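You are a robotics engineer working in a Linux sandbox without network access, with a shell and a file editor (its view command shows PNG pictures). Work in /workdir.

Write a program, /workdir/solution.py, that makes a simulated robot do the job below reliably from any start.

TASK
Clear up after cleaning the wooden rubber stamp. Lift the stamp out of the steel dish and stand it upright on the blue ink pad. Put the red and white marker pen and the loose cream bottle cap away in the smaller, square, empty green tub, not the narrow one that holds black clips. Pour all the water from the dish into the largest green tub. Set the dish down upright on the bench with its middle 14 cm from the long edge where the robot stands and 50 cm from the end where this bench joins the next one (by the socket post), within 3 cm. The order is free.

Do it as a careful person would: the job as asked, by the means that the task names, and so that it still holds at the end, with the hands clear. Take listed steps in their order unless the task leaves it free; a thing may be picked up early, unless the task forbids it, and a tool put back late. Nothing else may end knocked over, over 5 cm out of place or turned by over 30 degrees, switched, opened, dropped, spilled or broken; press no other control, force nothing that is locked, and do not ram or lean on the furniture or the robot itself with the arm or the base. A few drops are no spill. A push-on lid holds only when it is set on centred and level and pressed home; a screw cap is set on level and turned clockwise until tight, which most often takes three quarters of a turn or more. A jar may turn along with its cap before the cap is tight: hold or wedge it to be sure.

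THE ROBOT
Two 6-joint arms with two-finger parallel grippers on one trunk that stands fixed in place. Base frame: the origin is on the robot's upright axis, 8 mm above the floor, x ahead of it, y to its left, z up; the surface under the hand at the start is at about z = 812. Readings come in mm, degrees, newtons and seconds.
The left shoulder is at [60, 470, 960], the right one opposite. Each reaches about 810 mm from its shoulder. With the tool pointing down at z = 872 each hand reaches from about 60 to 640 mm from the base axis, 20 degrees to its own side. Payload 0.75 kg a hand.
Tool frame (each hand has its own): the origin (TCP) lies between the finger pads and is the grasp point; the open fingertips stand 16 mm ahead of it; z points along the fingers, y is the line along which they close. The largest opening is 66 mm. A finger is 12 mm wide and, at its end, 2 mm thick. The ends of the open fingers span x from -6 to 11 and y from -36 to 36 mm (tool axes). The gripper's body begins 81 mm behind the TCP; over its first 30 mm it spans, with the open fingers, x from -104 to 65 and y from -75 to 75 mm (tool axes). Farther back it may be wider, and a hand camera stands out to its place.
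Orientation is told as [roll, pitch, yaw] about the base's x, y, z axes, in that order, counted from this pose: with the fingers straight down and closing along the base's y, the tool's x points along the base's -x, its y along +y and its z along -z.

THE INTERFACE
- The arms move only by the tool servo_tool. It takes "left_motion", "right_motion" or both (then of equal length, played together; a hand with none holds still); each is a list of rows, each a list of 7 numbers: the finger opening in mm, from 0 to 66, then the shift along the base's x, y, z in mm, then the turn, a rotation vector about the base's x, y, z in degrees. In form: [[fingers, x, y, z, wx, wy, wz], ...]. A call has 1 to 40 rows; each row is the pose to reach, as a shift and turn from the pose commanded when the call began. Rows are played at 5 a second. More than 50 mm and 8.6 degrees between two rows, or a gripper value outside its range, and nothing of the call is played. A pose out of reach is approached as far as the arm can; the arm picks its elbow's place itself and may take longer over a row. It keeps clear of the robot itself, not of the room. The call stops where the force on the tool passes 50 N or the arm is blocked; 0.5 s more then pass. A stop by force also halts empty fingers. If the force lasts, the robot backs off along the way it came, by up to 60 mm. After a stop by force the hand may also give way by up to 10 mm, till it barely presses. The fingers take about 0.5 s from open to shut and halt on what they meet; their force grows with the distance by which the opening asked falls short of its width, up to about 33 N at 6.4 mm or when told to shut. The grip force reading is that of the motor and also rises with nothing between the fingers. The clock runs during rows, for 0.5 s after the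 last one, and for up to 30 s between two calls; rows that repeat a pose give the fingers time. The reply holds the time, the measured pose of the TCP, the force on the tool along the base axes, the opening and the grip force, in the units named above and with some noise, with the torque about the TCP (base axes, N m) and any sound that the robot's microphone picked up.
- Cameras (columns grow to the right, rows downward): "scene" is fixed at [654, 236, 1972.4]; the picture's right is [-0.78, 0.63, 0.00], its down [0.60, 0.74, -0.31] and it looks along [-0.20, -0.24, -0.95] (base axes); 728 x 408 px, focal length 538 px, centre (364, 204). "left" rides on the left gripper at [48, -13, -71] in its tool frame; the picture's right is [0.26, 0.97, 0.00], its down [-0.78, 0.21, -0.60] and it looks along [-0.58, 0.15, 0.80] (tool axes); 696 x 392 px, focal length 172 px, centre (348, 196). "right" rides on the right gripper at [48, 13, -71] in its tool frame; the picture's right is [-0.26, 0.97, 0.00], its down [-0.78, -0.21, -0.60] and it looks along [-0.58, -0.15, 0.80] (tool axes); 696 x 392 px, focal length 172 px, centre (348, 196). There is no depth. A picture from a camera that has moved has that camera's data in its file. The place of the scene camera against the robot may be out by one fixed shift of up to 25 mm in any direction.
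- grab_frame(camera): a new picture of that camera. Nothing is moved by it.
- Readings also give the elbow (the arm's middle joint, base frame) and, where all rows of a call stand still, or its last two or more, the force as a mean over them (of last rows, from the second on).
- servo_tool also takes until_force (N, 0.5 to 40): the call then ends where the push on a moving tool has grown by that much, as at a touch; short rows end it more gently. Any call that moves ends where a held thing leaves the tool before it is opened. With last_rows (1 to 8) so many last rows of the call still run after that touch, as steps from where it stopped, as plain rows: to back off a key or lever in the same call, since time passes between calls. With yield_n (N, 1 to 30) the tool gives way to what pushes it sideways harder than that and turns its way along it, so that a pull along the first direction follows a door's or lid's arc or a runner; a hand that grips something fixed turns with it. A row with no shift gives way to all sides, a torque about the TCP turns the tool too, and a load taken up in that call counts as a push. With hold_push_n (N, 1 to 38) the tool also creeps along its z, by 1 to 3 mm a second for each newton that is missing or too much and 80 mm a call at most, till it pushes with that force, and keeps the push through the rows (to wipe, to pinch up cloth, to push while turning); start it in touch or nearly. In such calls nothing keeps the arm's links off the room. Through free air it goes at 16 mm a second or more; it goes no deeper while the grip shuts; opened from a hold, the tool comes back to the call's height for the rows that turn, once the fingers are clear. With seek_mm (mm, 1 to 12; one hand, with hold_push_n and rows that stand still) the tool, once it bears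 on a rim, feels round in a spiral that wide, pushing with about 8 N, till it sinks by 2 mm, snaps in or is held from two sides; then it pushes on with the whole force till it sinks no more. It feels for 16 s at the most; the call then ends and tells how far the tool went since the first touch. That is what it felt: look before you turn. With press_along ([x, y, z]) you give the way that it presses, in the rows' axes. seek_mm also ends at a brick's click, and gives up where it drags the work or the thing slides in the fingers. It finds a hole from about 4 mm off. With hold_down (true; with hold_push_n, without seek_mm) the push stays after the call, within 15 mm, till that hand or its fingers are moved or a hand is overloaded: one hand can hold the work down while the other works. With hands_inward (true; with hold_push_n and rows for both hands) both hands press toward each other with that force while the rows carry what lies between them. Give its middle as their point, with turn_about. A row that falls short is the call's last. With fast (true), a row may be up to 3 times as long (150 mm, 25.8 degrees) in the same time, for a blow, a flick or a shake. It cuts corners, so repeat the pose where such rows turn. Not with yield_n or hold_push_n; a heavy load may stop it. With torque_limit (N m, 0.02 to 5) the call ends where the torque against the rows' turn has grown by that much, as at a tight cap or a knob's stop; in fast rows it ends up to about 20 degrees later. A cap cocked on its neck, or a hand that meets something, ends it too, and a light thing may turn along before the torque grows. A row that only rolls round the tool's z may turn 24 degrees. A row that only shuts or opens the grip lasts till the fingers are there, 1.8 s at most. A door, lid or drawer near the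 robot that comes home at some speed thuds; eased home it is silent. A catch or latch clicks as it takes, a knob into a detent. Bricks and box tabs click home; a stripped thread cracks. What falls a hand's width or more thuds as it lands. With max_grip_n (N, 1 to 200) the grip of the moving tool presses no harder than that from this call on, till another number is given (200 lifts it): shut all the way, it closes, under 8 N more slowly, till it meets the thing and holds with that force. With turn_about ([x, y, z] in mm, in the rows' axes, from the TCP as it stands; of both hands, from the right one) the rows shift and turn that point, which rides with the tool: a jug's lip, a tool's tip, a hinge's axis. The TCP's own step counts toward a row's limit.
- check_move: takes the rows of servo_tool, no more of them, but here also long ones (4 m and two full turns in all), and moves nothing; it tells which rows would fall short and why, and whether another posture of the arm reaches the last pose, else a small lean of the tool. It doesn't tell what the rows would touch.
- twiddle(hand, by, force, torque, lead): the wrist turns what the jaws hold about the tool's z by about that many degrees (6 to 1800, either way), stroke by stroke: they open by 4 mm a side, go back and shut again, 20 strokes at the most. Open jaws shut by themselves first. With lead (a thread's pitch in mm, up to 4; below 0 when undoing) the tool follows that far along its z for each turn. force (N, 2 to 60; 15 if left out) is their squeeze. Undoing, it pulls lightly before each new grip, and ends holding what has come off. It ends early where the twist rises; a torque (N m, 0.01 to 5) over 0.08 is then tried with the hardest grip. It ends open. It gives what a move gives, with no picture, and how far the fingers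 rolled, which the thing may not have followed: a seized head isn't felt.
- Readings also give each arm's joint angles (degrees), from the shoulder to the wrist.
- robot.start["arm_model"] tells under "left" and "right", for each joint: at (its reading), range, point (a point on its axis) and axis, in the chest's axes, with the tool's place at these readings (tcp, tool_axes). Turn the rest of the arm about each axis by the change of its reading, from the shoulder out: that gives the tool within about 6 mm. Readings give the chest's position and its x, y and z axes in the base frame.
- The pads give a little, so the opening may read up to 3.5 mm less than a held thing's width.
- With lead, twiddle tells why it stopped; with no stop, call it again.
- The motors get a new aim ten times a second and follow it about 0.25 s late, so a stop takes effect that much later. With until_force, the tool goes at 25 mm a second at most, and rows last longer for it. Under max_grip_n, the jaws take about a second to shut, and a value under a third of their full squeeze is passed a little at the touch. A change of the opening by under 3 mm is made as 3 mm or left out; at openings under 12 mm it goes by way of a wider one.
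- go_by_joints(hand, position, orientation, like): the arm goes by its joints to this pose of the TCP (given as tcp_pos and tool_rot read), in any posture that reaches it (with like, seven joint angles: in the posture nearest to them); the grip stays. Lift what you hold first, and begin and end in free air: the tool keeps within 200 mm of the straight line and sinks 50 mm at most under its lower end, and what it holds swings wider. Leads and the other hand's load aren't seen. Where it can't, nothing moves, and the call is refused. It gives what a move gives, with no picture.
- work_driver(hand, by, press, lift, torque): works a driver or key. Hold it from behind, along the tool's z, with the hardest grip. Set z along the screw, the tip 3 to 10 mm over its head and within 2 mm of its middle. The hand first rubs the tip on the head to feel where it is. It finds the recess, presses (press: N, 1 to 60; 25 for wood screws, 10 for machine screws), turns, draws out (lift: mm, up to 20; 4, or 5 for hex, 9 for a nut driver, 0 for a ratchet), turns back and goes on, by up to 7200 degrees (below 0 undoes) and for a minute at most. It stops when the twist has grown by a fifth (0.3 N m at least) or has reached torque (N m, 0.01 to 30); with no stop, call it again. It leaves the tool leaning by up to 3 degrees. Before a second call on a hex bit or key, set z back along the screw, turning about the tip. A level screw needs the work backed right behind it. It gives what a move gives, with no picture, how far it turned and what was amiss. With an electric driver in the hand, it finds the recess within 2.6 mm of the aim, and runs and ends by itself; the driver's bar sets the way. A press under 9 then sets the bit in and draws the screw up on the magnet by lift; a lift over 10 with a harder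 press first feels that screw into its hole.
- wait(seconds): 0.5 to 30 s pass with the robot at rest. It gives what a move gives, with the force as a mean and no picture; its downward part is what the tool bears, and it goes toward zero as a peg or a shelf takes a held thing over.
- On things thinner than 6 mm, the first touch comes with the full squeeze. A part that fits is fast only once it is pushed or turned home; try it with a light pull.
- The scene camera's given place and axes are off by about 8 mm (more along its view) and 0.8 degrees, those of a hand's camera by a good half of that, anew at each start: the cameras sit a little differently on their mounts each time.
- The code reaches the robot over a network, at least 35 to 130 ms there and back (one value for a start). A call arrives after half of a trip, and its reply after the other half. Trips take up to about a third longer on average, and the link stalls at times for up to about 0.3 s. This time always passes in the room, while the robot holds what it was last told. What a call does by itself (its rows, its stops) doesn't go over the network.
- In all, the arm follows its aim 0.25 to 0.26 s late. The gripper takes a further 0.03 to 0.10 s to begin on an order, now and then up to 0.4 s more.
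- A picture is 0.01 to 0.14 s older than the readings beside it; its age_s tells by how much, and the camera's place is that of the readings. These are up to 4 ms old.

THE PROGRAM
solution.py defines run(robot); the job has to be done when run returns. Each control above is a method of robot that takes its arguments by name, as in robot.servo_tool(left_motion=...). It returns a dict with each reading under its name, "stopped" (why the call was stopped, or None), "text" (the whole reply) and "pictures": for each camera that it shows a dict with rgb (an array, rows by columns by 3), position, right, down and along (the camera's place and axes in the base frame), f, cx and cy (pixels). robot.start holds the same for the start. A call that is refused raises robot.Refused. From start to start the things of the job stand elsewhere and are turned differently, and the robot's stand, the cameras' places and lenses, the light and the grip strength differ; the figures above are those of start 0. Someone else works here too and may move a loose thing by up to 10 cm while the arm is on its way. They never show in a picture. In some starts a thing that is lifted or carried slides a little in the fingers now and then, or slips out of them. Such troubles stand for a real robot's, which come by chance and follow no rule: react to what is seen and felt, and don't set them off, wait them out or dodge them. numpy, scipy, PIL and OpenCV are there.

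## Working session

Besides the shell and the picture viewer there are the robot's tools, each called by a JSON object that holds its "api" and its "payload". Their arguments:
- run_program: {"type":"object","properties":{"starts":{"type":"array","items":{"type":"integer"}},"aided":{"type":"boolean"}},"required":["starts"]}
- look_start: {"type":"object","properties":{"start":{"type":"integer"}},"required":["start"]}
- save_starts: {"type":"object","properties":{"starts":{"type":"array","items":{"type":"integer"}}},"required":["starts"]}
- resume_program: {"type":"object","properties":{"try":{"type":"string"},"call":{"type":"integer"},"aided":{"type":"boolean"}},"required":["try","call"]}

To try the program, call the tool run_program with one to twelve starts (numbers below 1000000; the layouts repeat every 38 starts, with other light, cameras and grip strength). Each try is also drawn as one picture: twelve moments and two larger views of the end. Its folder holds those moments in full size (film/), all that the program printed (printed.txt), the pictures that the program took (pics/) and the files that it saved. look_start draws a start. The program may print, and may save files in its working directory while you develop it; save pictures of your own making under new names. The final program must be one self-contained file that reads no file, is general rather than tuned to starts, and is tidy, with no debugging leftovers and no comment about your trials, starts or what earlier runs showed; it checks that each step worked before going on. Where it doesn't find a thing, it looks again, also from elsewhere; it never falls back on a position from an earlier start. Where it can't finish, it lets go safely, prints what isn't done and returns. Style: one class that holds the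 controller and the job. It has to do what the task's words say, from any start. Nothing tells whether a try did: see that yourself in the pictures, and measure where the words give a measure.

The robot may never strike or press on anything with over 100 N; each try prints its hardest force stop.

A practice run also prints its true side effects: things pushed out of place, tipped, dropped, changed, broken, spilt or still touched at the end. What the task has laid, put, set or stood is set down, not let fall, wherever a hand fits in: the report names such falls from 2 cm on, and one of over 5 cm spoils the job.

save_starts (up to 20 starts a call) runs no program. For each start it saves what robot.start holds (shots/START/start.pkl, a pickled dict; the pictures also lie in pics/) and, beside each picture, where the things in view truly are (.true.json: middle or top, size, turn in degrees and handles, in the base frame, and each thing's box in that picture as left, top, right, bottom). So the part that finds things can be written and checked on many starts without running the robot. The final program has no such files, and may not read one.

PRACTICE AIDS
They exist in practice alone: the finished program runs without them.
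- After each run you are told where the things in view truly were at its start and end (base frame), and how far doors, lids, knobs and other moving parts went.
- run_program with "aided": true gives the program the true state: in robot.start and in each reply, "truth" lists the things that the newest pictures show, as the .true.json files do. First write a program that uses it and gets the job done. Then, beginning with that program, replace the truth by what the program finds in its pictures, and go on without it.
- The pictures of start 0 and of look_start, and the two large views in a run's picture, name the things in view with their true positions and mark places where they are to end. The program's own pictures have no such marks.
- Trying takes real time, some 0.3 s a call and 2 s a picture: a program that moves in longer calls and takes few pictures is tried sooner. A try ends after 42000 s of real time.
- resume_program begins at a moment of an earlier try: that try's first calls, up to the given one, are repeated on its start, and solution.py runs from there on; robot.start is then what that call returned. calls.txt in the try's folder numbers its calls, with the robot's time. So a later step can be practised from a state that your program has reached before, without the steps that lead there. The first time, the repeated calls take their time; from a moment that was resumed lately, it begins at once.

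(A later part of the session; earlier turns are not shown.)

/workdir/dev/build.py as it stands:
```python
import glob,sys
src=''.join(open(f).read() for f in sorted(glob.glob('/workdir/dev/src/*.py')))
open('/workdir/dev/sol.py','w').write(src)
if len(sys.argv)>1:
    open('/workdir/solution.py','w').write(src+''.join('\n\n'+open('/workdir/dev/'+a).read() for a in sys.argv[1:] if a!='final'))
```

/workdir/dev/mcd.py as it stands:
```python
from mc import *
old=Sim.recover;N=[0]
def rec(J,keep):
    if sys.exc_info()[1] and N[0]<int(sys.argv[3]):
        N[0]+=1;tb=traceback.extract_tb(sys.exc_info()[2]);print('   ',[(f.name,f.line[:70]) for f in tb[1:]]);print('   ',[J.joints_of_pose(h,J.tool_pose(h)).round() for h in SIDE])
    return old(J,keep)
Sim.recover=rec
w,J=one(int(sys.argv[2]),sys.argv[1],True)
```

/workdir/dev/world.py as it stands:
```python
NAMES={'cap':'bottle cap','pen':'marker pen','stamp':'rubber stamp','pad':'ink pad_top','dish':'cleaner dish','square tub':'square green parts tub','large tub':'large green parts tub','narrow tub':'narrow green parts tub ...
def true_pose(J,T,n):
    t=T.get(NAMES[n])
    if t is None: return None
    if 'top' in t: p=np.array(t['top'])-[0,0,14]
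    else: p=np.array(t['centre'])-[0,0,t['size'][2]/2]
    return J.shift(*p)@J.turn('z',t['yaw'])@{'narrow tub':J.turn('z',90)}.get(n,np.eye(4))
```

```bash
cd /workdir/dev; cat src/4*.py
```

```text
    # -------------------------------------------------------------- vision

    def picture(self, camera):
        """A new picture as colour maps, scaled so that a clear edge is a step of 1 or more."""
        data = self.robot.grab_frame(camera=camera)["pictures"][camera]
        pose = np.eye(4)
        pose[:3] = np.column_stack([data[key] for key in ("right", "down", "along", "position")])
        lens = np.array([[data["f"], 0, data["cx"] - 0.5], [0, data["f"], data["cy"] - 0.5], [0, 0, 1]])
        rgb = np.asarray(data["rgb"], np.float32) + 1
        cast = np.median((rgb / rgb.mean(2, keepdims=True))[::4, ::4], axis=(0, 1))
        red, green, blue = cv2.split(rgb / cast)
        colours = {
            "pale": np.minimum(np.minimum(red, green), blue) / 30,
            "red or white": np.maximum(red, 2 * (red - green)).clip(0, 190) / 40,
            "red": (red - 2 * green + blue) / 45,
            "wood": np.minimum(red - green, green - blue).clip(0) / 12,
            "blue": (blue - np.maximum(red, green)).clip(0) / 25,
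            "green": np.minimum(green, 7 * (0.92 * green - np.maximum(red, blue))).clip(0) / 22,
        }
        pose = self.scene_error @ pose if camera == "scene" else pose @ self.mount_error[camera]
        return SimpleNamespace(camera=camera, pose=pose, lens=lens, rgb=rgb, colours=colours)

    def picture_past_fingers(self, hand):
        """A picture from a hand with its open fingers blanked out."""
        view = self.picture(hand)
        fingers = np.split(self.apply(self.tool_pose(hand), self.finger_points(WIDE_OPEN)), 2)
        view.rgb[ndimage.maximum_filter(self.silhouette(view, fingers), 35) > 0] = np.nan
        return view

    def silhouette(self, view, solids):
        """An image that is 1 where a view shows one of some convex solids."""
        image = np.zeros(view.rgb.shape[:2], np.float32)
        for points in solids:
            cv2.fillConvexPoly(image, cv2.convexHull(self.project(view, points).astype(np.int32)), 1)
        return image

    @staticmethod
    def project(view, points):
        rays = (points - view.pose[:3, 3]) @ view.pose[:3, :3] @ view.lens.T
        return rays[..., :2] / np.maximum(rays[..., 2:], 1)

    def sample(self, view, image, points):
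        """An image's values at a table of points in space; not a number outside the picture."""
        return cv2.remap(image, self.project(view, points).astype(np.float32), None, cv2.INTER_LINEAR,
                         borderValue=(np.nan,) * 3)

    @staticmethod
    def pixel_size(view, pose):
        return max((pose[:3, 3] - view.pose[:3, 3]) @ view.pose[:3, 2], 60) / view.lens[0, 0]

    def shape(self, name):
        arcs = self.ring(1, 0, 64)[1::2]
        colour, stacks = LOOKS[name]
        parts = [np.vstack([radius * arcs + np.sign(arcs) * [length - radius, width - radius, 0] + [0, 0, height]
                            for length, width, radius, height in sections]) for sections in stacks]
        return SimpleNamespace(colour=colour, parts=parts, hollow=BODIES[name][5] is not None)

    def middle(self, name, pose):
        """The middle of what the cameras see of a thing."""
        return np.mean([self.apply(pose, part).mean(0) for part in self.shape(name).parts], 0)

    def outline(self, view, shape, pose, count):
        """Points spread along a shape's silhouette, and their outward directions.

        The further parts of a hollow shape show only through the first, its mouth.
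        """
        hulls = []
        for part in shape.parts:
            corners = self.apply(pose, part)
            order = cv2.convexHull(self.project(view, corners).astype(np.float32), returnPoints=False)
            hulls.append(corners[order[:, 0]])
        starts = np.vstack(hulls)
        sides = np.vstack([np.roll(hull, -1, 0) for hull in hulls]) - starts
        along = np.r_[0, np.cumsum(np.linalg.norm(sides, axis=1))]
        places = np.interp((np.arange(count) + 0.5) / count * along[-1], along, np.arange(len(along)))
        index = np.minimum(places.astype(int), len(sides) - 1)
        points = starts[index] + (places - index)[:, None] * sides[index]
        rays = points - view.pose[:3, 3]
        outward = np.cross(sides[index], rays)
        outward /= np.linalg.norm(outward, axis=1, keepdims=True) + 1e-9
        mouth = index < len(hulls[0])
        shown = mouth | (not shape.hollow) | (rays @ outward[mouth].T < -2).all(1)
        return points[shown], outward[shown]

    def fit(self, view, shape, pose, spread, reach=6.0, axes=np.eye(3)):
        """Move a silhouette onto the picture's edges. Gives the pose and the share of it on an edge."""
        image, pixel = view.colours[shape.colour], self.pixel_size(view, pose)
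        noise = 0.4 + 0.45 * pixel
        stiffness = 1 / np.square(SPREADS[spread] * np.repeat([1, np.pi / 180], 3))
        total = np.zeros(6)
        for shrink in (1, 0.7, 0.45, 0.25, 0.1, 0):
            points, outward = self.outline(view, shape, pose, 96)
            window = shrink * reach + 3 * noise
            offsets = np.arange(-window - 2 * pixel, window + 2 * pixel, pixel / 4)
            profiles = self.sample(view, image, points[:, None] + offsets[:, None] * outward[:, None])
            drop = -12 * np.nan_to_num(ndimage.gaussian_filter1d(profiles, 2.5, order=1))
            peaks = (drop == ndimage.maximum_filter1d(drop, 5)) & (drop > 0.45) & (np.abs(offsets) < window)
            misses = offsets[(peaks * (3 + np.minimum(drop, 1.5) - np.abs(offsets) / window)).argmax(1)]
            middle = points.mean(0)
            slopes = np.hstack([outward @ axes, np.cross(points - middle, outward) @ axes])
            step = np.zeros(6)
            for scale in (window, window / 2, window / 3, window / 3):
                weights = peaks.any(1) / (1 + ((misses - slopes @ step) / scale) ** 2) ** 2 / (1.5 * noise) ** 2
                step = np.linalg.solve(slopes.T * weights @ slopes + np.diag(stiffness),
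                                       slopes.T * weights @ misses - stiffness * total)
            total += step
            pose = self.nudged(pose, axes @ step[:3], axes @ np.degrees(step[3:]), middle)
        return pose, np.mean(peaks.any(1) * np.exp(-((misses - slopes @ step) / (2 * noise)) ** 2))

    def nudged(self, pose, offset, rotation, pivot):
        change = self.shift(*(pivot + offset))
        change[:3, :3] = Rotation.from_rotvec(rotation, degrees=True).as_matrix()
        return change @ self.moved(pose, -pivot)

    def scan(self, view, name, guess, extent):
        """Try a thing's silhouette at every place and turn within extent (x, y) of a guess.

        Gives the best few poses, each with how well it stands out from its surroundings.
        """
        shape, pixel, pitch = self.shape(name), self.pixel_size(view, guess), 4
        brush = cv2.getStructuringElement(cv2.MORPH_ELLIPSE, (2 * round(2.5 / pixel) + 1,) * 2)
        image = cv2.dilate(view.colours[shape.colour], brush)
        rows, columns = np.indices(image.shape)
        climb = view.pose[2, :3] @ np.linalg.inv(view.lens)
        image[climb[0] * columns + climb[1] * rows + climb[2] > -0.05] = np.nan
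        size = tuple(2 * int(reach / pitch) + 1 for reach in extent)
        first = -pitch * np.array([size[0] // 2, size[1] // 2, 0])

        def level_grid(point):
            grid = np.column_stack([(pitch, 0, 0), (0, pitch, 0), point + first - view.pose[:3, 3]])
            return cv2.warpPerspective(image, view.lens @ view.pose[:3, :3].T @ grid, size, borderValue=np.nan,
                                       flags=cv2.WARP_INVERSE_MAP | cv2.INTER_NEAREST)

        length, width, radius = BODIES[name][:3]
        upright = self.tilt(guess) < 20
        yaws = np.arange(-90, 90 if upright else 270, np.degrees(8 / np.hypot(length, width)))
        yaws = [0] if upright and radius == length else yaws
        poses = self.shift(*guess[:3, 3]) @ self.turn("z", yaws) @ self.moved(guess, -guess[:3, 3])
        scores = np.zeros((len(poses), size[1], size[0]), np.float32)
        for pose, score in zip(poses, scores):
            points, directions = self.outline(view, shape, pose, 40)
            for point, outward in zip(points, directions):
                contrast = level_grid(point - 2 * outward) - level_grid(point + (5 + pixel) * outward)
                score += cv2.patchNaNs(contrast, 0).clip(-0.5, 1) / len(points)
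        best = scores.max(0)
        peaks = np.argwhere((best == ndimage.maximum_filter(best, 7)) & (best > 0.2))
        peaks = sorted(map(tuple, peaks), key=best.__getitem__, reverse=True)[:6]
        return [(self.moved(poses[scores[:, y, x].argmax()], first + [pitch * x, pitch * y, 0]), best[y, x])
                for y, x in peaks]

    def plausible(self, view, name, pose):
        """Whether a match is seen from above and clear of the tubs.

        Besides, a pen has a red end, a cap has a bright rim, and the stamp's knob is not within the dish's wall.
        """
        middle = self.shift(*self.middle(name, pose))
        if view.pose[2, 3] - middle[2, 3] < 0.45 * (self.ground_distance(view.pose, middle) - 100):
            return False
        for tub in {"square tub", "large tub"} & set(self.things) - {name}:
            if self.ground_distance(middle, self.things[tub]) < BODIES[tub][1] + 0.6 * BODIES[name][1]:
                return False
        if name == "pen":
            ends = self.apply(pose, np.array([[(x, 0, 9) for x in (-62, -45, 45, 62)]]))
            return (self.sample(view, view.colours["red"], ends) > 1).any()
        if name == "cap":
            rim = self.apply(middle, self.ring(15.5 if self.tilt(pose) < 20 else 6, 10)[None])
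            return (self.sample(view, view.colours["pale"], rim) > 3.9).mean() > 0.7
        if name == "stamp" and "dish" in self.things:
            knob = self.apply(self.grounded(view, name, pose), self.ring(0, KNOB_HEIGHT, 1))
            return self.distance_to_thing("dish", knob)[0] > 8
        return True

    def find(self, view, name, guesses, extent, spread, least):
        """The pose of the best match near one or more guesses, or None if none has the least quality."""
        best = None
        for guess in np.reshape(guesses, (-1, 4, 4)):
            for start, contrast in self.scan(view, name, guess, np.broadcast_to(extent, 2)):
                pose, support = self.fit(view, self.shape(name), start, spread)
                if (support + contrast) / 2 > least and self.plausible(view, name, pose):
                    best, least = pose, (support + contrast) / 2
        self.quality = least
        return best

    def confirm(self, view, name, starts, spread, least, axes=np.eye(3)):
        """The best fit of a partly hidden thing from some starts, of which the first is the likeliest, or None."""
        poses, supports = zip(*(self.fit(view, self.shape(name), start, spread, 10, axes) for start in starts))
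        best = np.argmax(supports + 0.1 * np.eye(len(starts))[0])
        self.quality = supports[best]
        return poses[best] if supports[best] > least else None

    def calibrate(self, hand):
        """Find where the camera sits on the hand, from the open fingertips against the bright room."""
        view, tool = self.picture(hand), self.tool_pose(hand)
        view.colours["dark"] = -cv2.morphologyEx(view.rgb.mean(2), cv2.MORPH_CLOSE, np.ones((5, 5))).clip(70, 150) / 40
        shape = SimpleNamespace(colour="dark", parts=[FINGERTIP, FINGERTIP * [1, -1, 1]], hollow=False)
        fingers, support = self.fit(view, shape, tool, "mount", 12)
        if support > 0.4:
            self.mount_error[hand] = self.mount_error[hand] @ np.linalg.inv(view.pose) @ tool @ np.linalg.inv(fingers) @ view.pose
        self.hand_camera[hand] = SimpleNamespace(pose=np.linalg.inv(fingers) @ view.pose, lens=view.lens, rgb=view.rgb)
        return support

    def sightings(self, view, names):
        """The middles of those things that a view from afar shows clearly."""
        poses = {name: self.find(view, name, self.things[name], 85, "far", 0.68) for name in names}
        return {name: self.middle(name, pose) for name, pose in poses.items() if pose is not None}

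    def register(self, views):
        """Place the cameras, the bench top and the things so that all views agree; give the views placed.

        The scene camera knows well where it points and a hand's camera where it is;
        the things that they see in common carry each one's knowledge to the other.
        Once the bench's corner is measured, the scene camera and the bench top stay as they are.
        """
        names = self.at_rest()
        sightings = [self.sightings(view, names) for view in views]
        views = [view for view, seen in zip(views, sightings) if len(seen) > 1]
        sightings = [seen for seen in sightings if len(seen) > 1]
        if len(views) < 2:
            raise RuntimeError("the cameras see too little in common")
        which_view = [index for index, seen in enumerate(sightings) for _ in seen]
        which_thing = [names.index(name) for seen in sightings for name in seen]
        eyes = np.array([view.pose[:3, 3] for view in views])[which_view]
        focal = np.array([view.lens[0, :1] for view in views])[which_view]
        rays = np.array([point for seen in sightings for point in seen.values()]) - eyes
        middles = np.array([self.middle(name, self.things[name]) for name in names])
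        freedom = 1 if self.corner is None else 0.01
        doubt = np.repeat([freedom * np.array([15, 0.6]) if view.camera == "scene" else (6, 3) for view in views], 3)

        def unpack(values):
            offsets = np.column_stack([values[doubt.size:-1].reshape(-1, 2), np.full(len(names), values[-1])])
            return values[:doubt.size].reshape(-1, 2, 3), offsets

        def misfit(values, pixels):
            errors, offsets = unpack(values)
            pairs = np.array([Rotation.from_rotvec(errors[which_view, 1], degrees=True).apply(rays),
                              (middles + offsets)[which_thing] - eyes - errors[which_view, 0]])
            ranges = np.linalg.norm(pairs, axis=2, keepdims=True)
            misses = np.hstack([np.subtract(*pairs / ranges) * focal / pixels, np.log(ranges[0] / ranges[1]) / 0.025])
            misses /= (1 + (misses ** 2).sum(1, keepdims=True) / 9) ** 0.4
            return np.r_[values[:doubt.size] / doubt, values[-1] / (10 * freedom), offsets.ravel() / 200, misses.ravel()]

        values = np.zeros(doubt.size + 2 * len(names) + 1)
        for pixels in (3, 0.6):
            values = least_squares(misfit, values, args=(pixels,), x_scale="jac").x
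        errors, offsets = unpack(values)
        for view, error in zip(views, errors):
            change = self.nudged(np.eye(4), *error, view.pose[:3, 3])
            view.pose = change @ view.pose
            if view.camera == "scene":
                self.scene_error = change @ self.scene_error
        self.bench_height += offsets[0, 2]
        self.things.update({name: self.moved(self.things[name], offset) for name, offset in zip(names, offsets)})
        return views

    def stances(self, name):
        return [np.eye(4)] + [self.shift(z=z) @ self.turn(axis, angle) for z, axis, angle in FALLEN.get(name, [])]

    def grounded(self, view, name, pose):
        """A seen pose moved along the line of sight until it rests on what is under it."""
        stance = max(self.stances(name), key=lambda stance: stance[2, :3] @ pose[2, :3])
        resting = self.turn("z", self.yaw(pose @ np.linalg.inv(stance))) @ stance
        seen, middle = self.middle(name, pose), self.middle(name, resting)
        floor, eye = self.bench_height, view.pose[:3, 3]
        for base, height in (("dish", DISH_FLOOR), ("pad", PAD_HEIGHT)):
            if base != name and base in self.things and self.ground_distance(pose, self.things[base]) < 45:
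                floor += height
        return self.moved(resting, eye + (seen - eye) * (floor + middle[2] - eye[2]) / (seen - eye)[2] - middle)

    def discover(self, views, name):
        """Search the whole work area for a thing, in one view after another."""
        guesses = self.shift(*WORK_MIDDLE, self.bench_height) @ (self.stances(name) if name in self.lost else np.eye(4))
        for view in views:
            pose = self.find(view, name, guesses, WORK_EXTENT, "far", SURE[name])
            if pose is not None:
                self.things[name] = self.grounded(view, name, pose)
                self.lost.discard(name)
                return True
        return False

    def bench_strip(self, view, frame, xs, ys):
        """Log colours of the bench top on a grid in a frame; a row for each x."""
        points = np.stack(np.meshgrid(xs, ys, 0.0, indexing="ij"), -1)[:, :, 0]
        return np.log(self.sample(view, view.rgb, self.apply(frame, points)) + 10)

    def find_edge(self, views):
        """A frame on the bench's front edge: the long, straight step with the plain top behind it."""
        xs, ys = np.arange(TRUNK_FRONT + 30, 520, 2), np.arange(-600, 701, 20)
        frames = self.shift(z=self.bench_height) @ self.turn("z", np.arange(-16, 16.1, 0.4))
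        scores = np.zeros((len(frames), len(xs) - 39))
        for frame, score in zip(frames, scores):
            for view in views:
                strip = self.bench_strip(view, frame, xs, ys)
                steps = np.nan_to_num(np.abs(strip[:-4] - strip[4:]).max(2) / 0.3 - 0.4).clip(0, 1)
                grey = np.nan_to_num(strip.mean(2))
                lighter = (grey[4:] - np.median(grey[-40:], axis=0)) / 0.25 - 1
                behind = ndimage.maximum_filter1d(np.maximum(steps, lighter.clip(0, 1)), 29, axis=0)[21:-14]
                score += (steps[:-35] * (1 - behind)).mean(1)
        scores = ndimage.gaussian_filter(scores, 1.5)
        row, column = np.unravel_index(scores.argmax(), scores.shape)
        self.dbg_edge = scores
        return frames[row] @ self.shift(x=xs[column + 2]) if scores.max() > 0.2 else None

    def find_seam(self, views, edge):
        """The frame where the thin dark gap between the benches meets the front edge, or None."""
        xs, ys = np.arange(10, 280, 3), np.arange(250, 950, 1)
        votes = np.zeros(len(ys) - 12)
        for view in views:
            strips = np.array([self.bench_strip(view, edge @ self.turn("z", yaw), xs, ys) for yaw in (-1, -0.5, 0, 0.5, 1)])
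            strips = ndimage.gaussian_filter(strips.mean(3), (0, 2, 1))
            depth = np.minimum(strips[..., :-12], strips[..., 12:]) - strips[..., 6:-6]
            alike = np.abs(strips[..., :-12] - strips[..., 12:]) < 0.3
            share = np.where(alike, np.nan_to_num(depth / 0.03), 0).clip(0, 1).mean(1).max(0)
            votes += np.maximum(share - 0.35, 0)
        votes = ndimage.gaussian_filter1d(votes, 5)
        self.dbg_seam = votes
        return edge @ self.shift(y=ys[votes.argmax() + 6]) if votes.max() > 0.12 else None
```

```bash
cd /workdir/dev; cat src/5*.py src/6*.py
```

```text
    # ------------------------------------------------------- keeping track

    def free_hands(self):
        return [hand for hand in SIDE if not self.held[hand]]

    def at_rest(self):
        carried = [load.name for load in self.held.values() if load]
        return [name for name in self.things if name not in carried]

    def look_around(self):
        """Views from the scene camera and from the free hands' lookouts, which vary from time to time."""
        offset = self.ring(25 * min(self.searches, 1), 0, 3)[self.searches % 3]
        self.searches += 1
        views = []
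        for hand in self.free_hands():
            self.opening[hand] = WIDE_OPEN
            if hand not in self.hand_camera:
                self.travel(hand, self.shift(480, SHOULDER[hand][1], 1290) @ self.turn("y", -75) @ FINGERS_DOWN)
                self.calibrate(hand)
            for *place, lean, yaw in LOOKOUTS[hand]:
                tilted = self.turn("y", -lean) @ self.turn("z", yaw) @ FINGERS_DOWN
                self.travel(hand, self.moved(tilted, place + offset))
                views.append(self.picture_past_fingers(hand))
            self.park(hand)
            views.append(self.picture_past_fingers(hand))
        return [self.picture("scene")] + views

    def map_bench(self):
        """Find all things and the corner from which the dish's place is measured."""
        for _ in range(3):
            views = self.look_around()
            for name in SURE:
                self.discover(views[:1], name)
            views = self.register(views)
            for name in SURE:
                if name not in self.things:
                    self.discover(views, name)
            edge = self.find_edge(views)
            self.corner = None if edge is None else self.find_seam(views, edge)
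            if self.corner is not None:
                return
        raise RuntimeError("the bench's corner is not found")

    def survey(self):
        """Follow the things in a new scene picture. Gives those that are seen and those that have moved."""
        view, seen, moved = self.picture("scene"), set(), set()
        for name in self.at_rest():
            if name in self.lost:
                moved |= {name} if self.discover([view], name) else set()
                continue
            known = self.things[name]
            support = self.fit(view, self.shape(name), known, "level", 4)[1]
            least = 0.42 if "tub" in name else SURE[name]
            pose = self.find(view, name, known, 130, "level", max(least, support + 0.15)) if support < 0.75 else None
            if pose is not None or support > 0.7 * least:
                seen.add(name)
            if pose is not None and self.ground_distance(pose, known) > 15:
                self.things[name] = self.grounded(view, name, pose)
                moved.add(name)
        return SimpleNamespace(seen=seen | moved, moved=moved)

    def locate(self, *names):
        """Make sure where things are: by the scene camera, then with the free hands parked, then from their lookouts."""
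        missing = set(names) - self.survey().seen
        if missing:
            for hand in self.free_hands():
                self.park(hand)
            missing -= self.survey().seen
        self.lost |= missing
        views = self.register(self.look_around()) if missing else []
        for name in missing:
            if not self.discover(views, name):
                raise RuntimeError(f"the {name} is not found")

    def check_in_place(self, name):
        known = self.things[name]
        self.locate(name)
        if self.ground_distance(known, self.things[name]) > 15:
            raise RuntimeError(f"the {name} has moved")

    def look(self, hand, name, guess):
        """A thing's pose as the hand's camera sees it, which shares the error of the arm's readings."""
        view = self.picture(hand)
        stances = self.shift(*self.middle(name, guess)[:2], self.bench_height) @ self.stances(name)
        guesses = self.combine(self.shift(z=[0, -9, 9]), [guess, *stances[stances[:, 2, :3] @ guess[2, :3] < 0.95]])
        for extent in (45, 130):
            pose = self.find(view, name, guesses, extent, "near", 0.55)
            if pose is not None:
                if self.ground_distance(pose, guess) > 35 or self.separation(pose, guess) > 100:
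                    self.things[name] = self.grounded(view, name, pose)
                    return None
                return pose
        self.lost.add(name)
        raise RuntimeError(f"the {hand} hand does not see the {name}")

    def align_map(self, name, seen):
        """Shift all that is known toward a close look at one thing, which is the surest measure."""
        change = self.shift(*0.7 * np.clip(self.middle(name, seen) - self.middle(name, self.things[name]), -18, 18))
        self.things = {name: change @ pose for name, pose in self.things.items()}
        self.scene_error = change @ self.scene_error
        self.bench_height += change[2, 3]
        if self.corner is not None:
            self.corner = change @ self.corner

    def look_at_load(self, hand):
        """Measure anew how the load sits in the fingers; a pen, seen along its length, tells too little."""
        load, tool = self.held[hand], self.tool_pose(hand)
        if load.name != "pen":
            starts = tool @ self.turn("y", [0, -25, 25]) @ load.in_hand
            pose = self.confirm(self.picture(hand), load.name, starts, "gripped", 0.42, tool[:3, :3])
            load.in_hand = load.in_hand if pose is None else np.linalg.inv(tool) @ pose

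    # ------------------------------------------------------------ handling

    def holds(self, hand):
        low, high = GRIPS[self.held[hand].name].width
        return low < self.state[f"{hand}_opening"] < high

    def check_hold(self, hand):
        if self.held[hand] and not self.holds(hand):
            raise RuntimeError(f"the {self.held[hand].name} is not held")

    def nearer_hand(self, pose):
        return min(SIDE, key=lambda hand: np.linalg.norm(pose[:3, 3] - SHOULDER[hand]))

    def park(self, hand):
        if self.separation(self.tool_pose(hand), self.home[hand]) > 40:
            self.travel(hand, self.home[hand])

    def approach(self, hand, plan):
        """Travel to the first of the poses that plan gives, in stages, and plan anew if a thing moves."""
        for _ in range(6):
            poses = plan()
            path = self.route(hand, self.tool_pose(hand), poses[0])
            stops = np.linspace(0, len(path) - 1, len(path) // 26 + 2).astype(int)
            for first, last in zip(stops, stops[1:]):
                self.follow(hand, path[first:last + 1], self.pace(hand))
                self.check_hold(hand)
                if self.survey().moved:
                    break
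            else:
                return poses
        raise RuntimeError("the things do not stay where they are seen")

    def take(self, hand, name, landings=None, pour=False):
        """Go to a thing, correct the approach by the hand's camera, grip it and lift it."""
        def plan():
            grasp = self.plan_grasp(hand, name, landings and landings(), pour)
            if grasp is None:
                raise RuntimeError(f"the {name} is out of reach")
            return self.backed_off(self.things[name] @ grasp, STAND_OFF), grasp

        for other in set(SIDE) - {hand}:
            self.park(other)
        self.opening[hand] = WIDE_OPEN
        for _ in range(3):
            grasp = self.approach(hand, plan)[1]
            seen = self.look(hand, name, self.things[name])
            if seen is not None:
                self.tried[hand, name].append(grasp)
                self.settle(hand, self.backed_off(seen @ grasp, CLOSE_LOOK), 4)
                seen = self.look(hand, name, seen)
            if seen is not None:
                break
        else:
            raise RuntimeError(f"the {name} does not stay where it is seen")
        self.align_map(name, seen)
        self.opening[hand] = GRIPS[name].opening
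        self.follow(hand, self.line(self.tool_pose(hand), seen @ grasp), 8, contact=True)
        if np.linalg.norm(self.difference(self.tool_pose(hand), seen @ grasp)[0]) > 11:
            raise RuntimeError(f"the fingers do not get round the {name}")
        self.set_fingers(hand, 0, max_grip_n=GRIPS[name].force)
        tool = self.tool_pose(hand)
        lifted = self.raised(hand, tool, tool[2, 3] + (65 if name == "stamp" else 28))
        self.held[hand] = SimpleNamespace(name=name, in_hand=np.linalg.inv(tool) @ seen, lifted=lifted)
        self.check_hold(hand)
        self.slide(hand, lifted, self.pace(hand) / 2)
        self.check_hold(hand)
        self.look_at_load(hand)

    def fetch(self, name, target, landings=None, pour=False):
        """Get a thing into the hand nearer to the target; if it cannot take it, it is brought closer first."""
        for hand, load in self.held.items():
            if load and load.name == name:
                return hand
            if load:
                raise RuntimeError(f"the {hand} hand still holds the {load.name}")
        self.locate(name)
        hand = self.nearer_hand(target)
        if self.plan_grasp(hand, name, landings and landings(), pour) is None:
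            self.bring_closer(name)
        self.take(hand, name, landings, pour)
        return hand

    def bring_closer(self, name):
        """Move a thing to where both hands reach it, and stand it up if that is possible."""
        nearer = self.nearer_hand(self.things[name])
        for places, hand in product((self.free_places, self.lying_places), sorted(SIDE, key=nearer.__ne__)):
            if self.plan_grasp(hand, name, places(name)) is not None:
                self.take(hand, name, partial(places, name))
                self.put(hand, partial(places, name))
                return
        raise RuntimeError(f"the {name} is out of reach")

    def back_off(self, hand):
        self.slide(hand, self.raised(hand, self.backed_off(self.tool_pose(hand), STAND_OFF), 0))

    def let_go(self, hand):
        self.set_fingers(hand, np.clip(self.state[f"{hand}_opening"] + 12, GRIPS[self.held[hand].name].release, WIDE_OPEN))
        self.held[hand] = None
        self.back_off(hand)

    def put(self, hand, landings, on_pad=False):
        """Carry the load to the best of the landings, set it down and see that it stands there."""
        load = self.held[hand]

        def plan():
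            places = landings()
            costs = self.landing_cost(hand, load.name, np.linalg.inv(load.in_hand)[None], places)[:, 0]
            if not np.isfinite(costs).any():
                raise RuntimeError(f"the place for the {load.name} is out of reach")
            return self.moved(places[costs.argmin()], [0, 0, 40]) @ np.linalg.inv(load.in_hand), places[costs.argmin()]

        landing = self.approach(hand, plan)[1]
        aim = self.sight_pad(hand, landing) if on_pad else self.sight_bench(hand, landing)
        self.hover(hand, self.moved(aim, [0, 0, 12]))
        self.lower_to_touch(hand, aim @ np.linalg.inv(load.in_hand))
        self.things[load.name] = landing
        self.let_go(hand)
        if self.look(hand, load.name, aim) is None:
            raise RuntimeError(f"the {load.name} does not stand where it was set down")

    def hover(self, hand, pose):
        """Bring the load to a pose close by and see how it sits now."""
        self.settle(hand, pose @ np.linalg.inv(self.held[hand].in_hand))
        self.check_hold(hand)
        self.look_at_load(hand)

    def sight_pad(self, hand, landing):
        """Where a landing on the pad lies by the arm's readings, seen with the stamp held aside."""
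        load = self.held[hand]
        offsets = np.vstack([self.ring(radius, 26) for radius in (0, 40, 65, 90)])
        asides = self.shift(*offsets.T) @ landing
        tools = asides @ np.linalg.inv(load.in_hand)
        costs = (self.awkwardness(hand, tools, self.state[f"{hand}_opening"], load)
                 + 100 * self.share_hidden(hand, "pad", tools) + 0.2 * self.ground_distance(asides, landing))
        self.hover(hand, asides[costs.argmin()])
        view = self.picture(hand)
        view.colours["blue"][ndimage.maximum_filter(view.colours["wood"], 9) > 1] = np.nan
        starts = self.shift(*np.vstack([self.ring(0, 0, 1), self.ring(20, 0, 6)]).T) @ self.things["pad"]
        pad = self.confirm(view, "pad", starts, "known", 0.22)
        if pad is None:
            raise RuntimeError("the pad is not under the stamp")
        return pad @ np.linalg.inv(self.things["pad"]) @ landing

    def sight_bench(self, hand, landing):
        """Where a landing on the bench lies by the arm's readings, from the scene camera's view of the load."""
        load = self.held[hand]
        self.hover(hand, self.moved(landing, [0, 0, 20]))
        reckoned = self.tool_pose(hand) @ load.in_hand
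        seen = self.find(self.picture("scene"), load.name, reckoned, 20, "level", 0.5)
        return landing if seen is None else self.moved(landing, (reckoned - seen)[:3, 3])

    def recover(self, keep):
        """After a failed step, get the hands out of the way; a sound load is kept or else put down."""
        for hand, load in self.held.items():
            try:
                if load and self.holds(hand):
                    self.travel(hand, load.lifted)
                    if keep:
                        continue
                    self.put(hand, partial(self.old_places, hand))
                elif load:
                    x, y = (self.tool_pose(hand) @ load.in_hand)[:2, 3]
                    self.things[load.name] = self.shift(x, y, self.bench_height)
                    self.lost.add(load.name)
                    self.let_go(hand)
                elif self.tool_pose(hand)[2, 3] < self.bench_height + 80:
                    self.back_off(hand)
                self.park(hand)
            except (RuntimeError, self.robot.Refused) as trouble:
                print(f"While clearing the {hand} hand: {trouble}")

    # ----------------------------------------------------------------- job

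    def free_places(self, name):
        """Poses of a thing on the bench, near the robot's middle and clear of the other things."""
        spots = self.combine(self.dish_goal(), self.shift(x=np.arange(-60, 151, 30)), self.shift(y=np.arange(-390, 151, 30)))
        turns = self.turn("z", np.arange(0, 360, 30))
        room = self.room(name, self.combine(spots, turns)).reshape(len(spots), -1).min(1)
        cost = 30 * np.maximum(35 - room, 0) + spots[:, 0, 3] + np.abs(spots[:, 1, 3])
        return self.combine(spots[np.argsort(cost)[:3]], turns)

    def lying_places(self, name):
        """Free places for a thing as it lies now, turned with its top toward the robot."""
        thing = self.things[name]
        places = self.free_places(name) @ self.moved(thing, -np.r_[thing[:2, 3], self.bench_height])
        return places[np.argsort(places[:, 0, 2])[:len(places) // 4]]

    def old_places(self, hand):
        """Where a hand's load came from or, if that is taken or out of reach now, free places."""
        load = self.held[hand]
        places = self.things[load.name] @ self.turn("z", [0, -15, 15])
        costs = self.landing_cost(hand, load.name, np.linalg.inv(load.in_hand)[None], places)
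        usable = np.isfinite(costs[:, 0]) & (self.room(load.name, places) > 2)
        return places[usable] if usable.any() else self.free_places(load.name)

    def stow(self, name):
        self.locate("square tub")
        hand = self.fetch(name, self.things["square tub"])
        above, inside = self.approach(hand, partial(self.plan_release, hand))
        self.check_in_place("square tub")
        self.slide(hand, inside)
        self.check_hold(hand)
        self.set_fingers(hand, GRIPS[name].release)
        self.held[hand] = None
        del self.things[name]
        self.stowed.add(name)
        self.slide(hand, above)

    def pad_places(self):
        return self.things["pad"] @ self.shift(z=PAD_HEIGHT) @ self.turn("z", [0, 180])

    def ink_stamp(self):
        self.locate("pad")
        self.put(self.fetch("stamp", self.things["pad"], self.pad_places), self.pad_places, on_pad=True)

    def dish_goal(self):
        if self.corner is None:
            raise RuntimeError("the bench's corner is not known")
        return self.corner @ self.shift(DISH_FROM_EDGE, -DISH_FROM_SEAM)

    def dish_places(self):
        """The dish at its goal, turned any way; a little aside if another thing is too close."""
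        spots = self.dish_goal() @ self.shift(*np.vstack([self.ring(0, 0, 1), self.ring(12, 0)]).T)
        return spots[np.minimum(self.room("dish", spots), 10).argmax()] @ self.turn("z", np.arange(0, 360, 15))

    def pour(self):
        if not any(self.held.values()):
            self.locate("stamp", "dish", "large tub")
        if self.ground_distance(self.things["stamp"], self.things["dish"]) < BODIES["dish"][0]:
            raise RuntimeError("the stamp is still in the dish")
        hand = self.fetch("dish", self.things["large tub"], self.dish_places, True)
        load = self.held[hand]
        path = self.approach(hand, lambda: self.plan_pour(hand, load)[0])
        self.check_in_place("large tub")
        self.follow(hand, path, 14)
        self.state = self.robot.wait(seconds=2)
        self.poured = self.holds(hand) and self.tilt(self.tool_pose(hand) @ load.in_hand) > POUR_ANGLE - 12
        self.follow(hand, path[::-1], 32)
        if not self.poured:
            raise RuntimeError("the dish was not tipped far enough")

    def place_dish(self):
        if not self.poured:
            raise RuntimeError("the dish is not empty yet")
        if self.room("dish", self.dish_places())[0] < 2:
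            raise RuntimeError("the dish's place is not free")
        self.put(self.fetch("dish", self.dish_goal(), self.dish_places), self.dish_places)

    def is_stowed(self, name):
        if name in self.stowed and self.discover([self.picture("scene")], name):
            self.stowed.remove(name)
        return name in self.stowed

    def stands_at(self, name, place, tolerance):
        if name not in self.at_rest() or name in self.lost:
            return False
        seen = self.find(self.picture("scene"), name, self.things[name], 20, "level", SURE[name])
        pose = self.things[name] if seen is None else seen
        return self.tilt(pose) < 15 and self.ground_distance(pose, place) < tolerance

    def attempt(self, chore, action, done):
        """Try a chore until it is done; after every second failure its thing is put down and taken anew."""
        for keep in (True, False, True, False):
            if done():
                return
            try:
                action()
            except (RuntimeError, self.robot.Refused) as trouble:
                print(f"While trying to {chore}: {trouble}")
                self.recover(keep)

    def work(self):
        """Go through the chores until a last look, with the hands clear, shows them all done."""
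        chores = [
            ("map the bench", self.map_bench, lambda: self.corner is not None),
            ("put the pen into the square tub", partial(self.stow, "pen"), partial(self.is_stowed, "pen")),
            ("put the cap into the square tub", partial(self.stow, "cap"), partial(self.is_stowed, "cap")),
            ("stand the stamp on the ink pad", self.ink_stamp,
             lambda: "pad" in self.things and self.stands_at("stamp", self.things["pad"], 20)),
            ("pour the water into the large tub", self.pour, lambda: self.poured),
            ("set the dish down at its place", self.place_dish,
             lambda: self.poured and self.stands_at("dish", self.dish_goal(), 18)),
        ]
        for _ in range(3):
            for chore in chores:
                self.attempt(*chore)
            self.recover(keep=False)
            self.survey()
            undone = [chore for chore, _, done in chores if not done()]
            if not undone:
                return
        print("Not done:", "; ".join(undone))
```

```bash
cd /workdir/dev; cp -r src ../tmp/src_before_tidy; grep -n "quality\|dbg_\|calibrate" aided.py mc.py mcd.py world.py | head -30; echo; cat aided.py; echo; python3 build.py; awk 'length>118{print FILENAME":"FNR": "length}' src/*.py; python3 -m pyflakes sol.py 2>&1 | head; python3 -m pycodestyle --version
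```

```text
aided.py:33:    def calibrate(s,h):
aided.py:34:        q=super().calibrate(h);s.robot.note('calib',h,q,s.mount_error[h][:3,3].round(1));return q
aided.py:36:        super().map_bench();T=s.robot.T;o='';d=s.dbg_edge.max(0);k=d.argmax();e=s.dbg_seam;j=e.argmax()
aided.py:50:        p=super().look(h,n,g);s.robot.note('look',n,'%.2f'%s.quality,*((np.round(s.difference(g,p)).astype(int).ravel(),s.off(n,p)) if p is not None else ('ELSEWHERE',s.off(n,s.things[n]))),loud=p is None);return p
aided.py:53:        s.robot.note('load',l.name,'%.2f'%s.quality,s.state[h+'_opening'],np.round(s.difference(np.eye(4),l.in_hand@np.linalg.inv(a))).astype(int).ravel(),s.off(l.name,s.tool_pose(h)@l.in_hand));return v
aided.py:55:        r=super().sight_pad(h,l);s.robot.note('landing pad','%.2f'%s.quality,np.round(s.difference(l,r)).astype(int).ravel());return r
aided.py:57:        r=super().sight_bench(h,l);s.robot.note('landing','%.2f'%s.quality,np.round(s.difference(l,r)).astype(int).ravel());return r
mc.py:85:    def calibrate(J,h): J.hand_camera[h]=J.robot.W.hand_camera[h]

import pickle, traceback, sys as _sys
np.set_printoptions(suppress=True,linewidth=200)
class Spy:
    def __init__(s,robot):
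        s.r=robot;s.start=robot.start;s.Refused=robot.Refused;s.T={};s.J=None;s.log=[];s.notes=[];s.n=0;s.see(robot.start,'start')
    def note(s,*a,loud=False):
        t=' '.join(map(str,(s.J.state['clock'],'#%d'%s.n)+a));s.notes.append(t)
        if loud: print(t)
    def see(s,r,k):
        for t in r.get('truth') or []:
            n=t['name']+('_top' if 'top' in t else '');o=s.T.get(n);s.T[n]=t
            c=lambda t:np.array(t.get('centre',t.get('top')))
            if o and n in NAMES.values() and np.linalg.norm(c(o)-c(t))>6 and not any(l and NAMES[l.name]==n for l in s.J.held.values()):
                s.note('MOVED',n,c(o),'->',c(t),t.get('tilt'))
        if r.get('stopped') or r.get('heard'): s.note(k,'STOP',r.get('stopped'),'heard',r.get('heard'),loud=bool(r.get('stopped')))
    def __getattr__(s,k):
        def f(**a):
            r=getattr(s.r,k)(**a);s.n+=1;s.see(r,k)
            if k=='grab_frame':
                p=dict(r['pictures'][a['camera']]);p['rgb']=cv2.imencode('.png',p['rgb'])[1].tobytes();J=s.J
                fr=_sys._getframe(2);tag=[]
                while fr and len(tag)<4:
                    if fr.f_code.co_name not in tag: tag.append(fr.f_code.co_name)
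                    fr=fr.f_back
                s.log.append(dict(cam=a['camera'],pic=p,tag=tag,call=s.n,T=dict(s.T),state={k:v for k,v in J.state.items() if k not in('pictures','truth','text')},held={h:l and dict(vars(l)) for h,l in J.held.items()},things=dict(J.things),err=dict(J.mount_error),scene_error=J.scene_error,bench=J.bench_height,corner=J.corner))
            return r
        return f
class Logged(StampCleanup):
    def off(s,n,P):
        t=s.robot.T.get(NAMES[n])
        if t is None: return ''
        c=t.get('centre',t.get('top'));return '%s tilt %s/%.0f'%(((P@s.shift(z=14 if 'top' in t else BODIES[n][3]/2))[:3,3]-c).round().astype(int),t.get('tilt'),s.tilt(P))
    def calibrate(s,h):
        q=super().calibrate(h);s.robot.note('calib',h,q,s.mount_error[h][:3,3].round(1));return q
    def map_bench(s):
        super().map_bench();T=s.robot.T;o='';d=s.dbg_edge.max(0);k=d.argmax();e=s.dbg_seam;j=e.argmax()
        if T:
            b=T['black packing bench_top'];s.true_goal=s.shift(*b['top'])@s.turn('z',b['yaw']-90)@s.shift(-380,500)
            c=np.array(b['top']);v=np.array(s.robot.log[0]['T'].get('bottle cap',T['bottle cap'])['centre'])-c
            s.true_goal=s.shift(*c)@s.turn('z',np.degrees(np.arctan2(v[1],v[0])-np.arctan2(500,-400)))@s.shift(-380,500);o=(s.dish_goal()-s.true_goal)[:3,3].round()
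        s.robot.note('goal',s.dish_goal()[:3,3].round(),o,'edge %.2f/%.2f seam %.2f/%.2f'%(d[k],d[abs(np.arange(len(d))-k)>10].max(),e[j],e[abs(np.arange(len(e))-j)>20].max()),loud=True)
        s.robot.note(*[n[:3]+s.off(n,p).split('tilt')[0] for n,p in s.things.items()])
    def survey(s):
        r=super().survey()
        for n in r.moved: s.robot.note('survey moved',n,s.things[n][:3,3].round(),s.off(n,s.things[n]),loud=True)
        return r
    def look_around(s):
        s.robot.note('look_around',loud=s.searches>0);return super().look_around()
    def look(s,h,n,g):
        p=super().look(h,n,g);s.robot.note('look',n,'%.2f'%s.quality,*((np.round(s.difference(g,p)).astype(int).ravel(),s.off(n,p)) if p is not None else ('ELSEWHERE',s.off(n,s.things[n]))),loud=p is None);return p
    def look_at_load(s,h):
        l=s.held[h];a=l.in_hand;v=super().look_at_load(h)
        s.robot.note('load',l.name,'%.2f'%s.quality,s.state[h+'_opening'],np.round(s.difference(np.eye(4),l.in_hand@np.linalg.inv(a))).astype(int).ravel(),s.off(l.name,s.tool_pose(h)@l.in_hand));return v
    def sight_pad(s,h,l):
        r=super().sight_pad(h,l);s.robot.note('landing pad','%.2f'%s.quality,np.round(s.difference(l,r)).astype(int).ravel());return r
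    def sight_bench(s,h,l):
        r=super().sight_bench(h,l);s.robot.note('landing','%.2f'%s.quality,np.round(s.difference(l,r)).astype(int).ravel());return r
    def follow(s,h,p,v,contact=False):
        super().follow(h,p,v,contact)
        if contact: s.robot.note('contact',s.difference(p[-1],s.tool_pose(h))[0].round(1))
    def set_fingers(s,h,o,**k):
        r=super().set_fingers(h,o,**k);s.robot.note('fingers',o,s.state[h+'_opening']);return r
    def attempt(s,c,a,d):
        return super().attempt(c,lambda:(s.robot.note('==',c),a()),d)
    def recover(s,keep):
        k=keep
        s.robot.note('recover',k,_sys.exc_info()[1],[s.state[h+'_opening'] for h in SIDE],loud=False);return super().recover(k)
def run(robot):
    spy=Spy(robot);J=spy.J=Logged(spy)
    try:
        J.work();T=spy.T
        if T:
            P=lambda n:true_pose(J,T,n);r=lambda a,b:(np.linalg.inv(P(a))@P(b))[:3,3].round().astype(int)
            spy.note('dish',(P('dish')-J.true_goal)[:3,3].round(),'stamp',r('pad','stamp'),T['rubber stamp']['tilt'],'pen',r('square tub','pen'),'cap',r('square tub','cap'),len(spy.log),'pics',loud=True)
    except Exception: traceback.print_exc()
    pickle.dump(spy.log,open('log.pkl','wb'));open('notes.txt','w').write('\n'.join(spy.notes)+'\n')

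src/1geom.py:136: 124
src/3plan.py:80: 120
src/4vision.py:195: 119
src/4vision.py:199: 130
src/4vision.py:200: 119
src/4vision.py:241: 121
src/4vision.py:272: 120
src/4vision.py:309: 124
src/5track.py:64: 121
src/6job.py:98: 123
src/6job.py:111: 119
src/6job.py:177: 125
python3.13: No module named pyflakes
python3.13: No module named pycodestyle
```

```bash
cd /workdir/dev; cat mc.py; cat sub.py; nproc
```

```text
"""kinematic flow test: python3 mc.py MODE seed0 seed1  (MODE: plain|move|slip)"""
import os;os.environ['OMP_NUM_THREADS']='1';os.environ['OPENBLAS_NUM_THREADS']='1'
from plantest import *
import io,contextlib,traceback
cv2.setNumThreads(1)
inv=np.linalg.inv
WIDTH=dict(cap=35,pen=15.6,stamp=27.4,dish=2.6)
class World:
    class Refused(Exception): pass
    def __init__(s,seed,mode):
        s.rng=r=np.random.default_rng(seed);s.W=W=setup(seed%38);s.start=dict(W.state);s.st=dict(W.state);s.st['text']='';s.ev=[];s.n=0
        W.things['stamp']=W.things['stamp'].copy()
        s.cmd=dict(W.home);s.read=dict(W.home);s.op={h:66. for h in SIDE};s.hold={h:None for h in SIDE};s.minclear=(99,'');s.intub=set()
        s.err={h:W.shift(*r.normal(0,4,3))@W.turn('x',r.normal(0,2))@W.turn('y',r.normal(0,2))@W.turn('z',r.normal(0,2)) for h in SIDE}
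        s.q={h:W.joints_of_pose(h,W.home[h]) for h in SIDE};s.scene_off=np.r_[r.normal(0,3,2),r.normal(0,2.5)]
        s.slip=None
        if mode=='move': s.move(r.choice(['pen','cap','dish','pad','square tub','large tub'],p=[.25,.25,.2,.1,.1,.1]))
        if mode=='slip': s.slip=[r.choice(['pen','cap','stamp']),r.integers(2,30)]
    def move(s,n):
        W=s.W;r=s.rng
        for _ in range(200):
            a=r.uniform(0,7);d=r.uniform(50,100)*np.array([np.cos(a),np.sin(a),0]);P=W.moved(W.things[n],d)@W.turn('z',r.uniform(-25,25)*(n!='dish'))
            st=W.things.pop('stamp');ok=W.room(n,P[None])[0]>8;W.things['stamp']=st
            if ok and W.apply(inv(W.corner)@P,W.body_points(n))[:,0].min()>5:
                W.things[n]=P
                if n=='dish': W.things['stamp']=W.moved(st,d)
                s.ev.append('moved %s %s'%(n,P[:2,3].round()));return
    def true(s,h): return s.read[h]@s.err[h]
    def floor(s,n,P):
        W=s.W;f=W.bench_height
        if n!='dish' and W.ground_distance(P,W.things['dish'])<55: f+=4
        if n=='stamp' and (abs((inv(W.things['pad'])@P)[:2,3])<[55,36]).all(): f+=14
        return f
    def drop(s,h,fall=False):
        W=s.W;n,g=s.hold[h];s.hold[h]=None;P=s.true(h)@g;m=W.shift(*W.middle(n,P))
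        for t in('square tub','large tub'):
            if (abs((inv(W.things[t])@m)[:2,3])<BODIES[t][:2]).all(): s.intub.add((n,t));W.things.pop(n);return
        S=W.stances(n);high=P[2,3]-s.floor(n,P)
        st=S[s.rng.integers(len(S))] if high>20 else S[0]
        for k in range(100):
            Q=W.shift(*(m[:2,3]+s.rng.normal(0,1e-3+(15+k)*(high>20),2)),s.floor(n,P))@W.turn('z',W.yaw(P)+(high>20)*s.rng.normal(0,60))@st
            if high<20 or W.room(n,Q[None])[0]>0 and (inv(W.corner)@Q)[0,3]>20: break
        W.things[n]=Q
        if high>10: s.ev.append('fell %s %.0f %s tilt %.0f'%(n,high,Q[:2,3].round(),W.tilt(Q)))
    def servo_tool(s,**a):
        W=s.W;h='left' if 'left_motion' in a else 'right';rows=np.array(a[h+'_motion']);c0=s.cmd[h];s.st['text']='';s.n+=1
        if s.n>1500: raise SystemError('too long')
        for row in rows:
            c=W.nudged(c0,row[1:4],row[4:],c0[:3,3]);s.cmd[h]=c;q=W.joints_of_pose(h,c)
            if W.joint_margin(q)<-6: s.st['text']='out of reach';s.ev.append('OOR %s'%q.round());s.cmd[h]=s.read[h];break
            s.q[h]=np.clip(s.q[h],q+LAG_RISING,q+LAG_FALLING);s.read[h]=W.pose_of_joints(h,s.q[h])
            if s.hold[h]:
                n,g=s.hold[h];P=s.true(h)@g;d=s.floor(n,P)-W.apply(P,np.vstack([W.body_points(n)]+W.shape(n).parts))[:,2].min()
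                if d>0: s.read[h]=W.moved(s.read[h],[0,0,d])
                W.things[n]=s.true(h)@g
                if n=='dish' and W.tilt(P)>25 and W.ground_distance(P,W.things['large tub'])>120 and not getattr(s,'poured',0): s.ev.append('SPILL')
                if n=='dish' and W.tilt(P)>95: s.poured=1
                if s.slip and s.slip[0]==n and abs(row[1:]).max()>1:
                    s.slip[1]-=1
                    if s.slip[1]<=0: s.drop(h);s.slip=None
            else:
                d=W.bench_height-W.apply(s.true(h),W.finger_points(s.op[h]))[:,2].min()
                if d>0: s.read[h]=W.moved(s.read[h],[0,0,d])
            l=s.hold[h] and SimpleNamespace(name=s.hold[h][0],in_hand=s.hold[h][1])
            cl=W.clearance(h,s.true(h)[None],s.op[h],l,('bench','pen','cap','stamp','dish','pad'))[0]
            if cl<s.minclear[0]: s.minclear=(round(cl),s.chore[:12])
            if s.hold[h] and row[0]>WIDTH[s.hold[h][0]]+2: s.drop(h)
            if not s.hold[h]:
                if row[0]==0 and s.op[h]>0:
                    for n in('stamp','cap','pen','dish'):
                        if n in W.things and W.distance_to_thing(n,s.true(h)[None,:3,3])[0]<12:
                            s.hold[h]=(n,inv(s.true(h))@W.things[n]);break
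                s.op[h]=WIDTH[s.hold[h][0]] if s.hold[h] else row[0]
        P=s.read[h];s.st[h+'_tcp_pos']=list(P[:3,3]);s.st[h+'_tool_rot']=list(Rotation.from_matrix((P@FINGERS_DOWN)[:3,:3]).as_euler('xyz',degrees=True));s.st[h+'_opening']=s.op[h]
        s.st['clock']+=len(rows)*.2+.6
        return dict(s.st)
    def go_by_joints(s,hand,**k): s.cmd[hand]=s.read[hand];s.st['text']='';return dict(s.st)
    def wait(s,seconds): s.st['text']='';return dict(s.st)
class Sim(StampCleanup):
    def picture(J,cam):
        w=J.robot;z=np.zeros((9,9),np.float32)
        pose=J.shift(654,236,1972) if cam=='scene' else J.tool_pose(cam)@w.W.hand_camera[cam].pose
        return SimpleNamespace(camera=cam,pose=pose,colours=dict(blue=z,wood=z),E=J.shift(*w.scene_off)@J.scene_error if cam=='scene' else w.read[cam]@inv(w.true(cam)))
    def picture_past_fingers(J,h): return J.picture(h)
    def calibrate(J,h): J.hand_camera[h]=J.robot.W.hand_camera[h]
    def register(J,v):
        if J.corner is None:
            J.bench_height=J.robot.W.bench_height+J.robot.scene_off[2]
            for n in list(J.things): J.discover(v,n)
        return v
    def find_edge(J,v): return 1
    def find_seam(J,v,e): return J.moved(J.robot.W.corner,J.robot.scene_off)
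    def shape(J,n): s=super().shape(n);s.name=n;return s
    def fit(J,v,sh,p,*a):
        t=J.robot.W.things.get(sh.name);return p,(.9 if t is not None and J.ground_distance(v.E@t,p)<8 and abs(J.tilt(t)-J.tilt(p))<20 else .1)
    def find(J,v,n,g,ext,sp,least):
        t=J.robot.W.things.get(n);g=np.reshape(g,(-1,4,4))
        if t is None: return None
        g=g[(g[:,2,:3]@t[2,:3]).argmax()]
        p=v.E@t
        if J.tilt(p)<20 and p[:3,0]@g[:3,0]<0 and n!='pad': p=p@J.turn('z',180)
        if n in('cap','dish') and J.tilt(p)<20: p=p@J.turn('z',J.yaw(g)-J.yaw(p))
        return p if (abs(p-g)[:2,3]<np.broadcast_to(ext,2)+5).all() and p[2,:3]@g[2,:3]>.94 else None
    def confirm(J,v,n,st,*a): return J.find(v,n,st,30,0,0)
    def attempt(J,c,a,d): J.robot.chore=c;return super().attempt(c,a,d)
def one(seed,mode,verbose=False):
    w=World(seed,mode);J=Sim(w);buf=io.StringIO();t0=time.time()
    with contextlib.redirect_stdout(sys.stdout if verbose else buf):
        try: J.work()
        except Exception: print('CRASH',traceback.format_exc()[-600:])
    W=w.W;bad=[]
    if w.intub!={('pen','square tub'),('cap','square tub')}: bad.append('tub')
    if 'stamp' not in W.things or W.ground_distance(W.things['stamp'],W.things['pad'])>20 or W.tilt(W.things['stamp'])>5: bad.append('stamp')
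    if W.ground_distance(W.things['dish'],W.dish_goal())>28 or not getattr(w,'poured',0): bad.append('dish')
    if any(w.hold.values()): bad.append('HELD')
    msgs=list(dict.fromkeys(l.replace('While trying to ','')[:700] for l in buf.getvalue().splitlines()))
    print(seed,seed%38,'FAIL %s'%bad if bad else 'ok','%.0fs/%.0f'%(w.st['clock'],time.time()-t0),w.minclear,list(dict.fromkeys(w.ev))[:4],msgs,flush=True);return w,J
if __name__=='__main__':
    for seed in range(int(sys.argv[2]),int(sys.argv[3])): one(seed,sys.argv[1])
def sub(f,a,b):
    import glob
    p=glob.glob('/workdir/dev/src/'+str(f)+'*')[0] if isinstance(f,int) else '/workdir/dev/'+f
    s=open(p).read();assert s.count(a)==1,(f,a,s.count(a));open(p,'w').write(s.replace(a,b))
2
```

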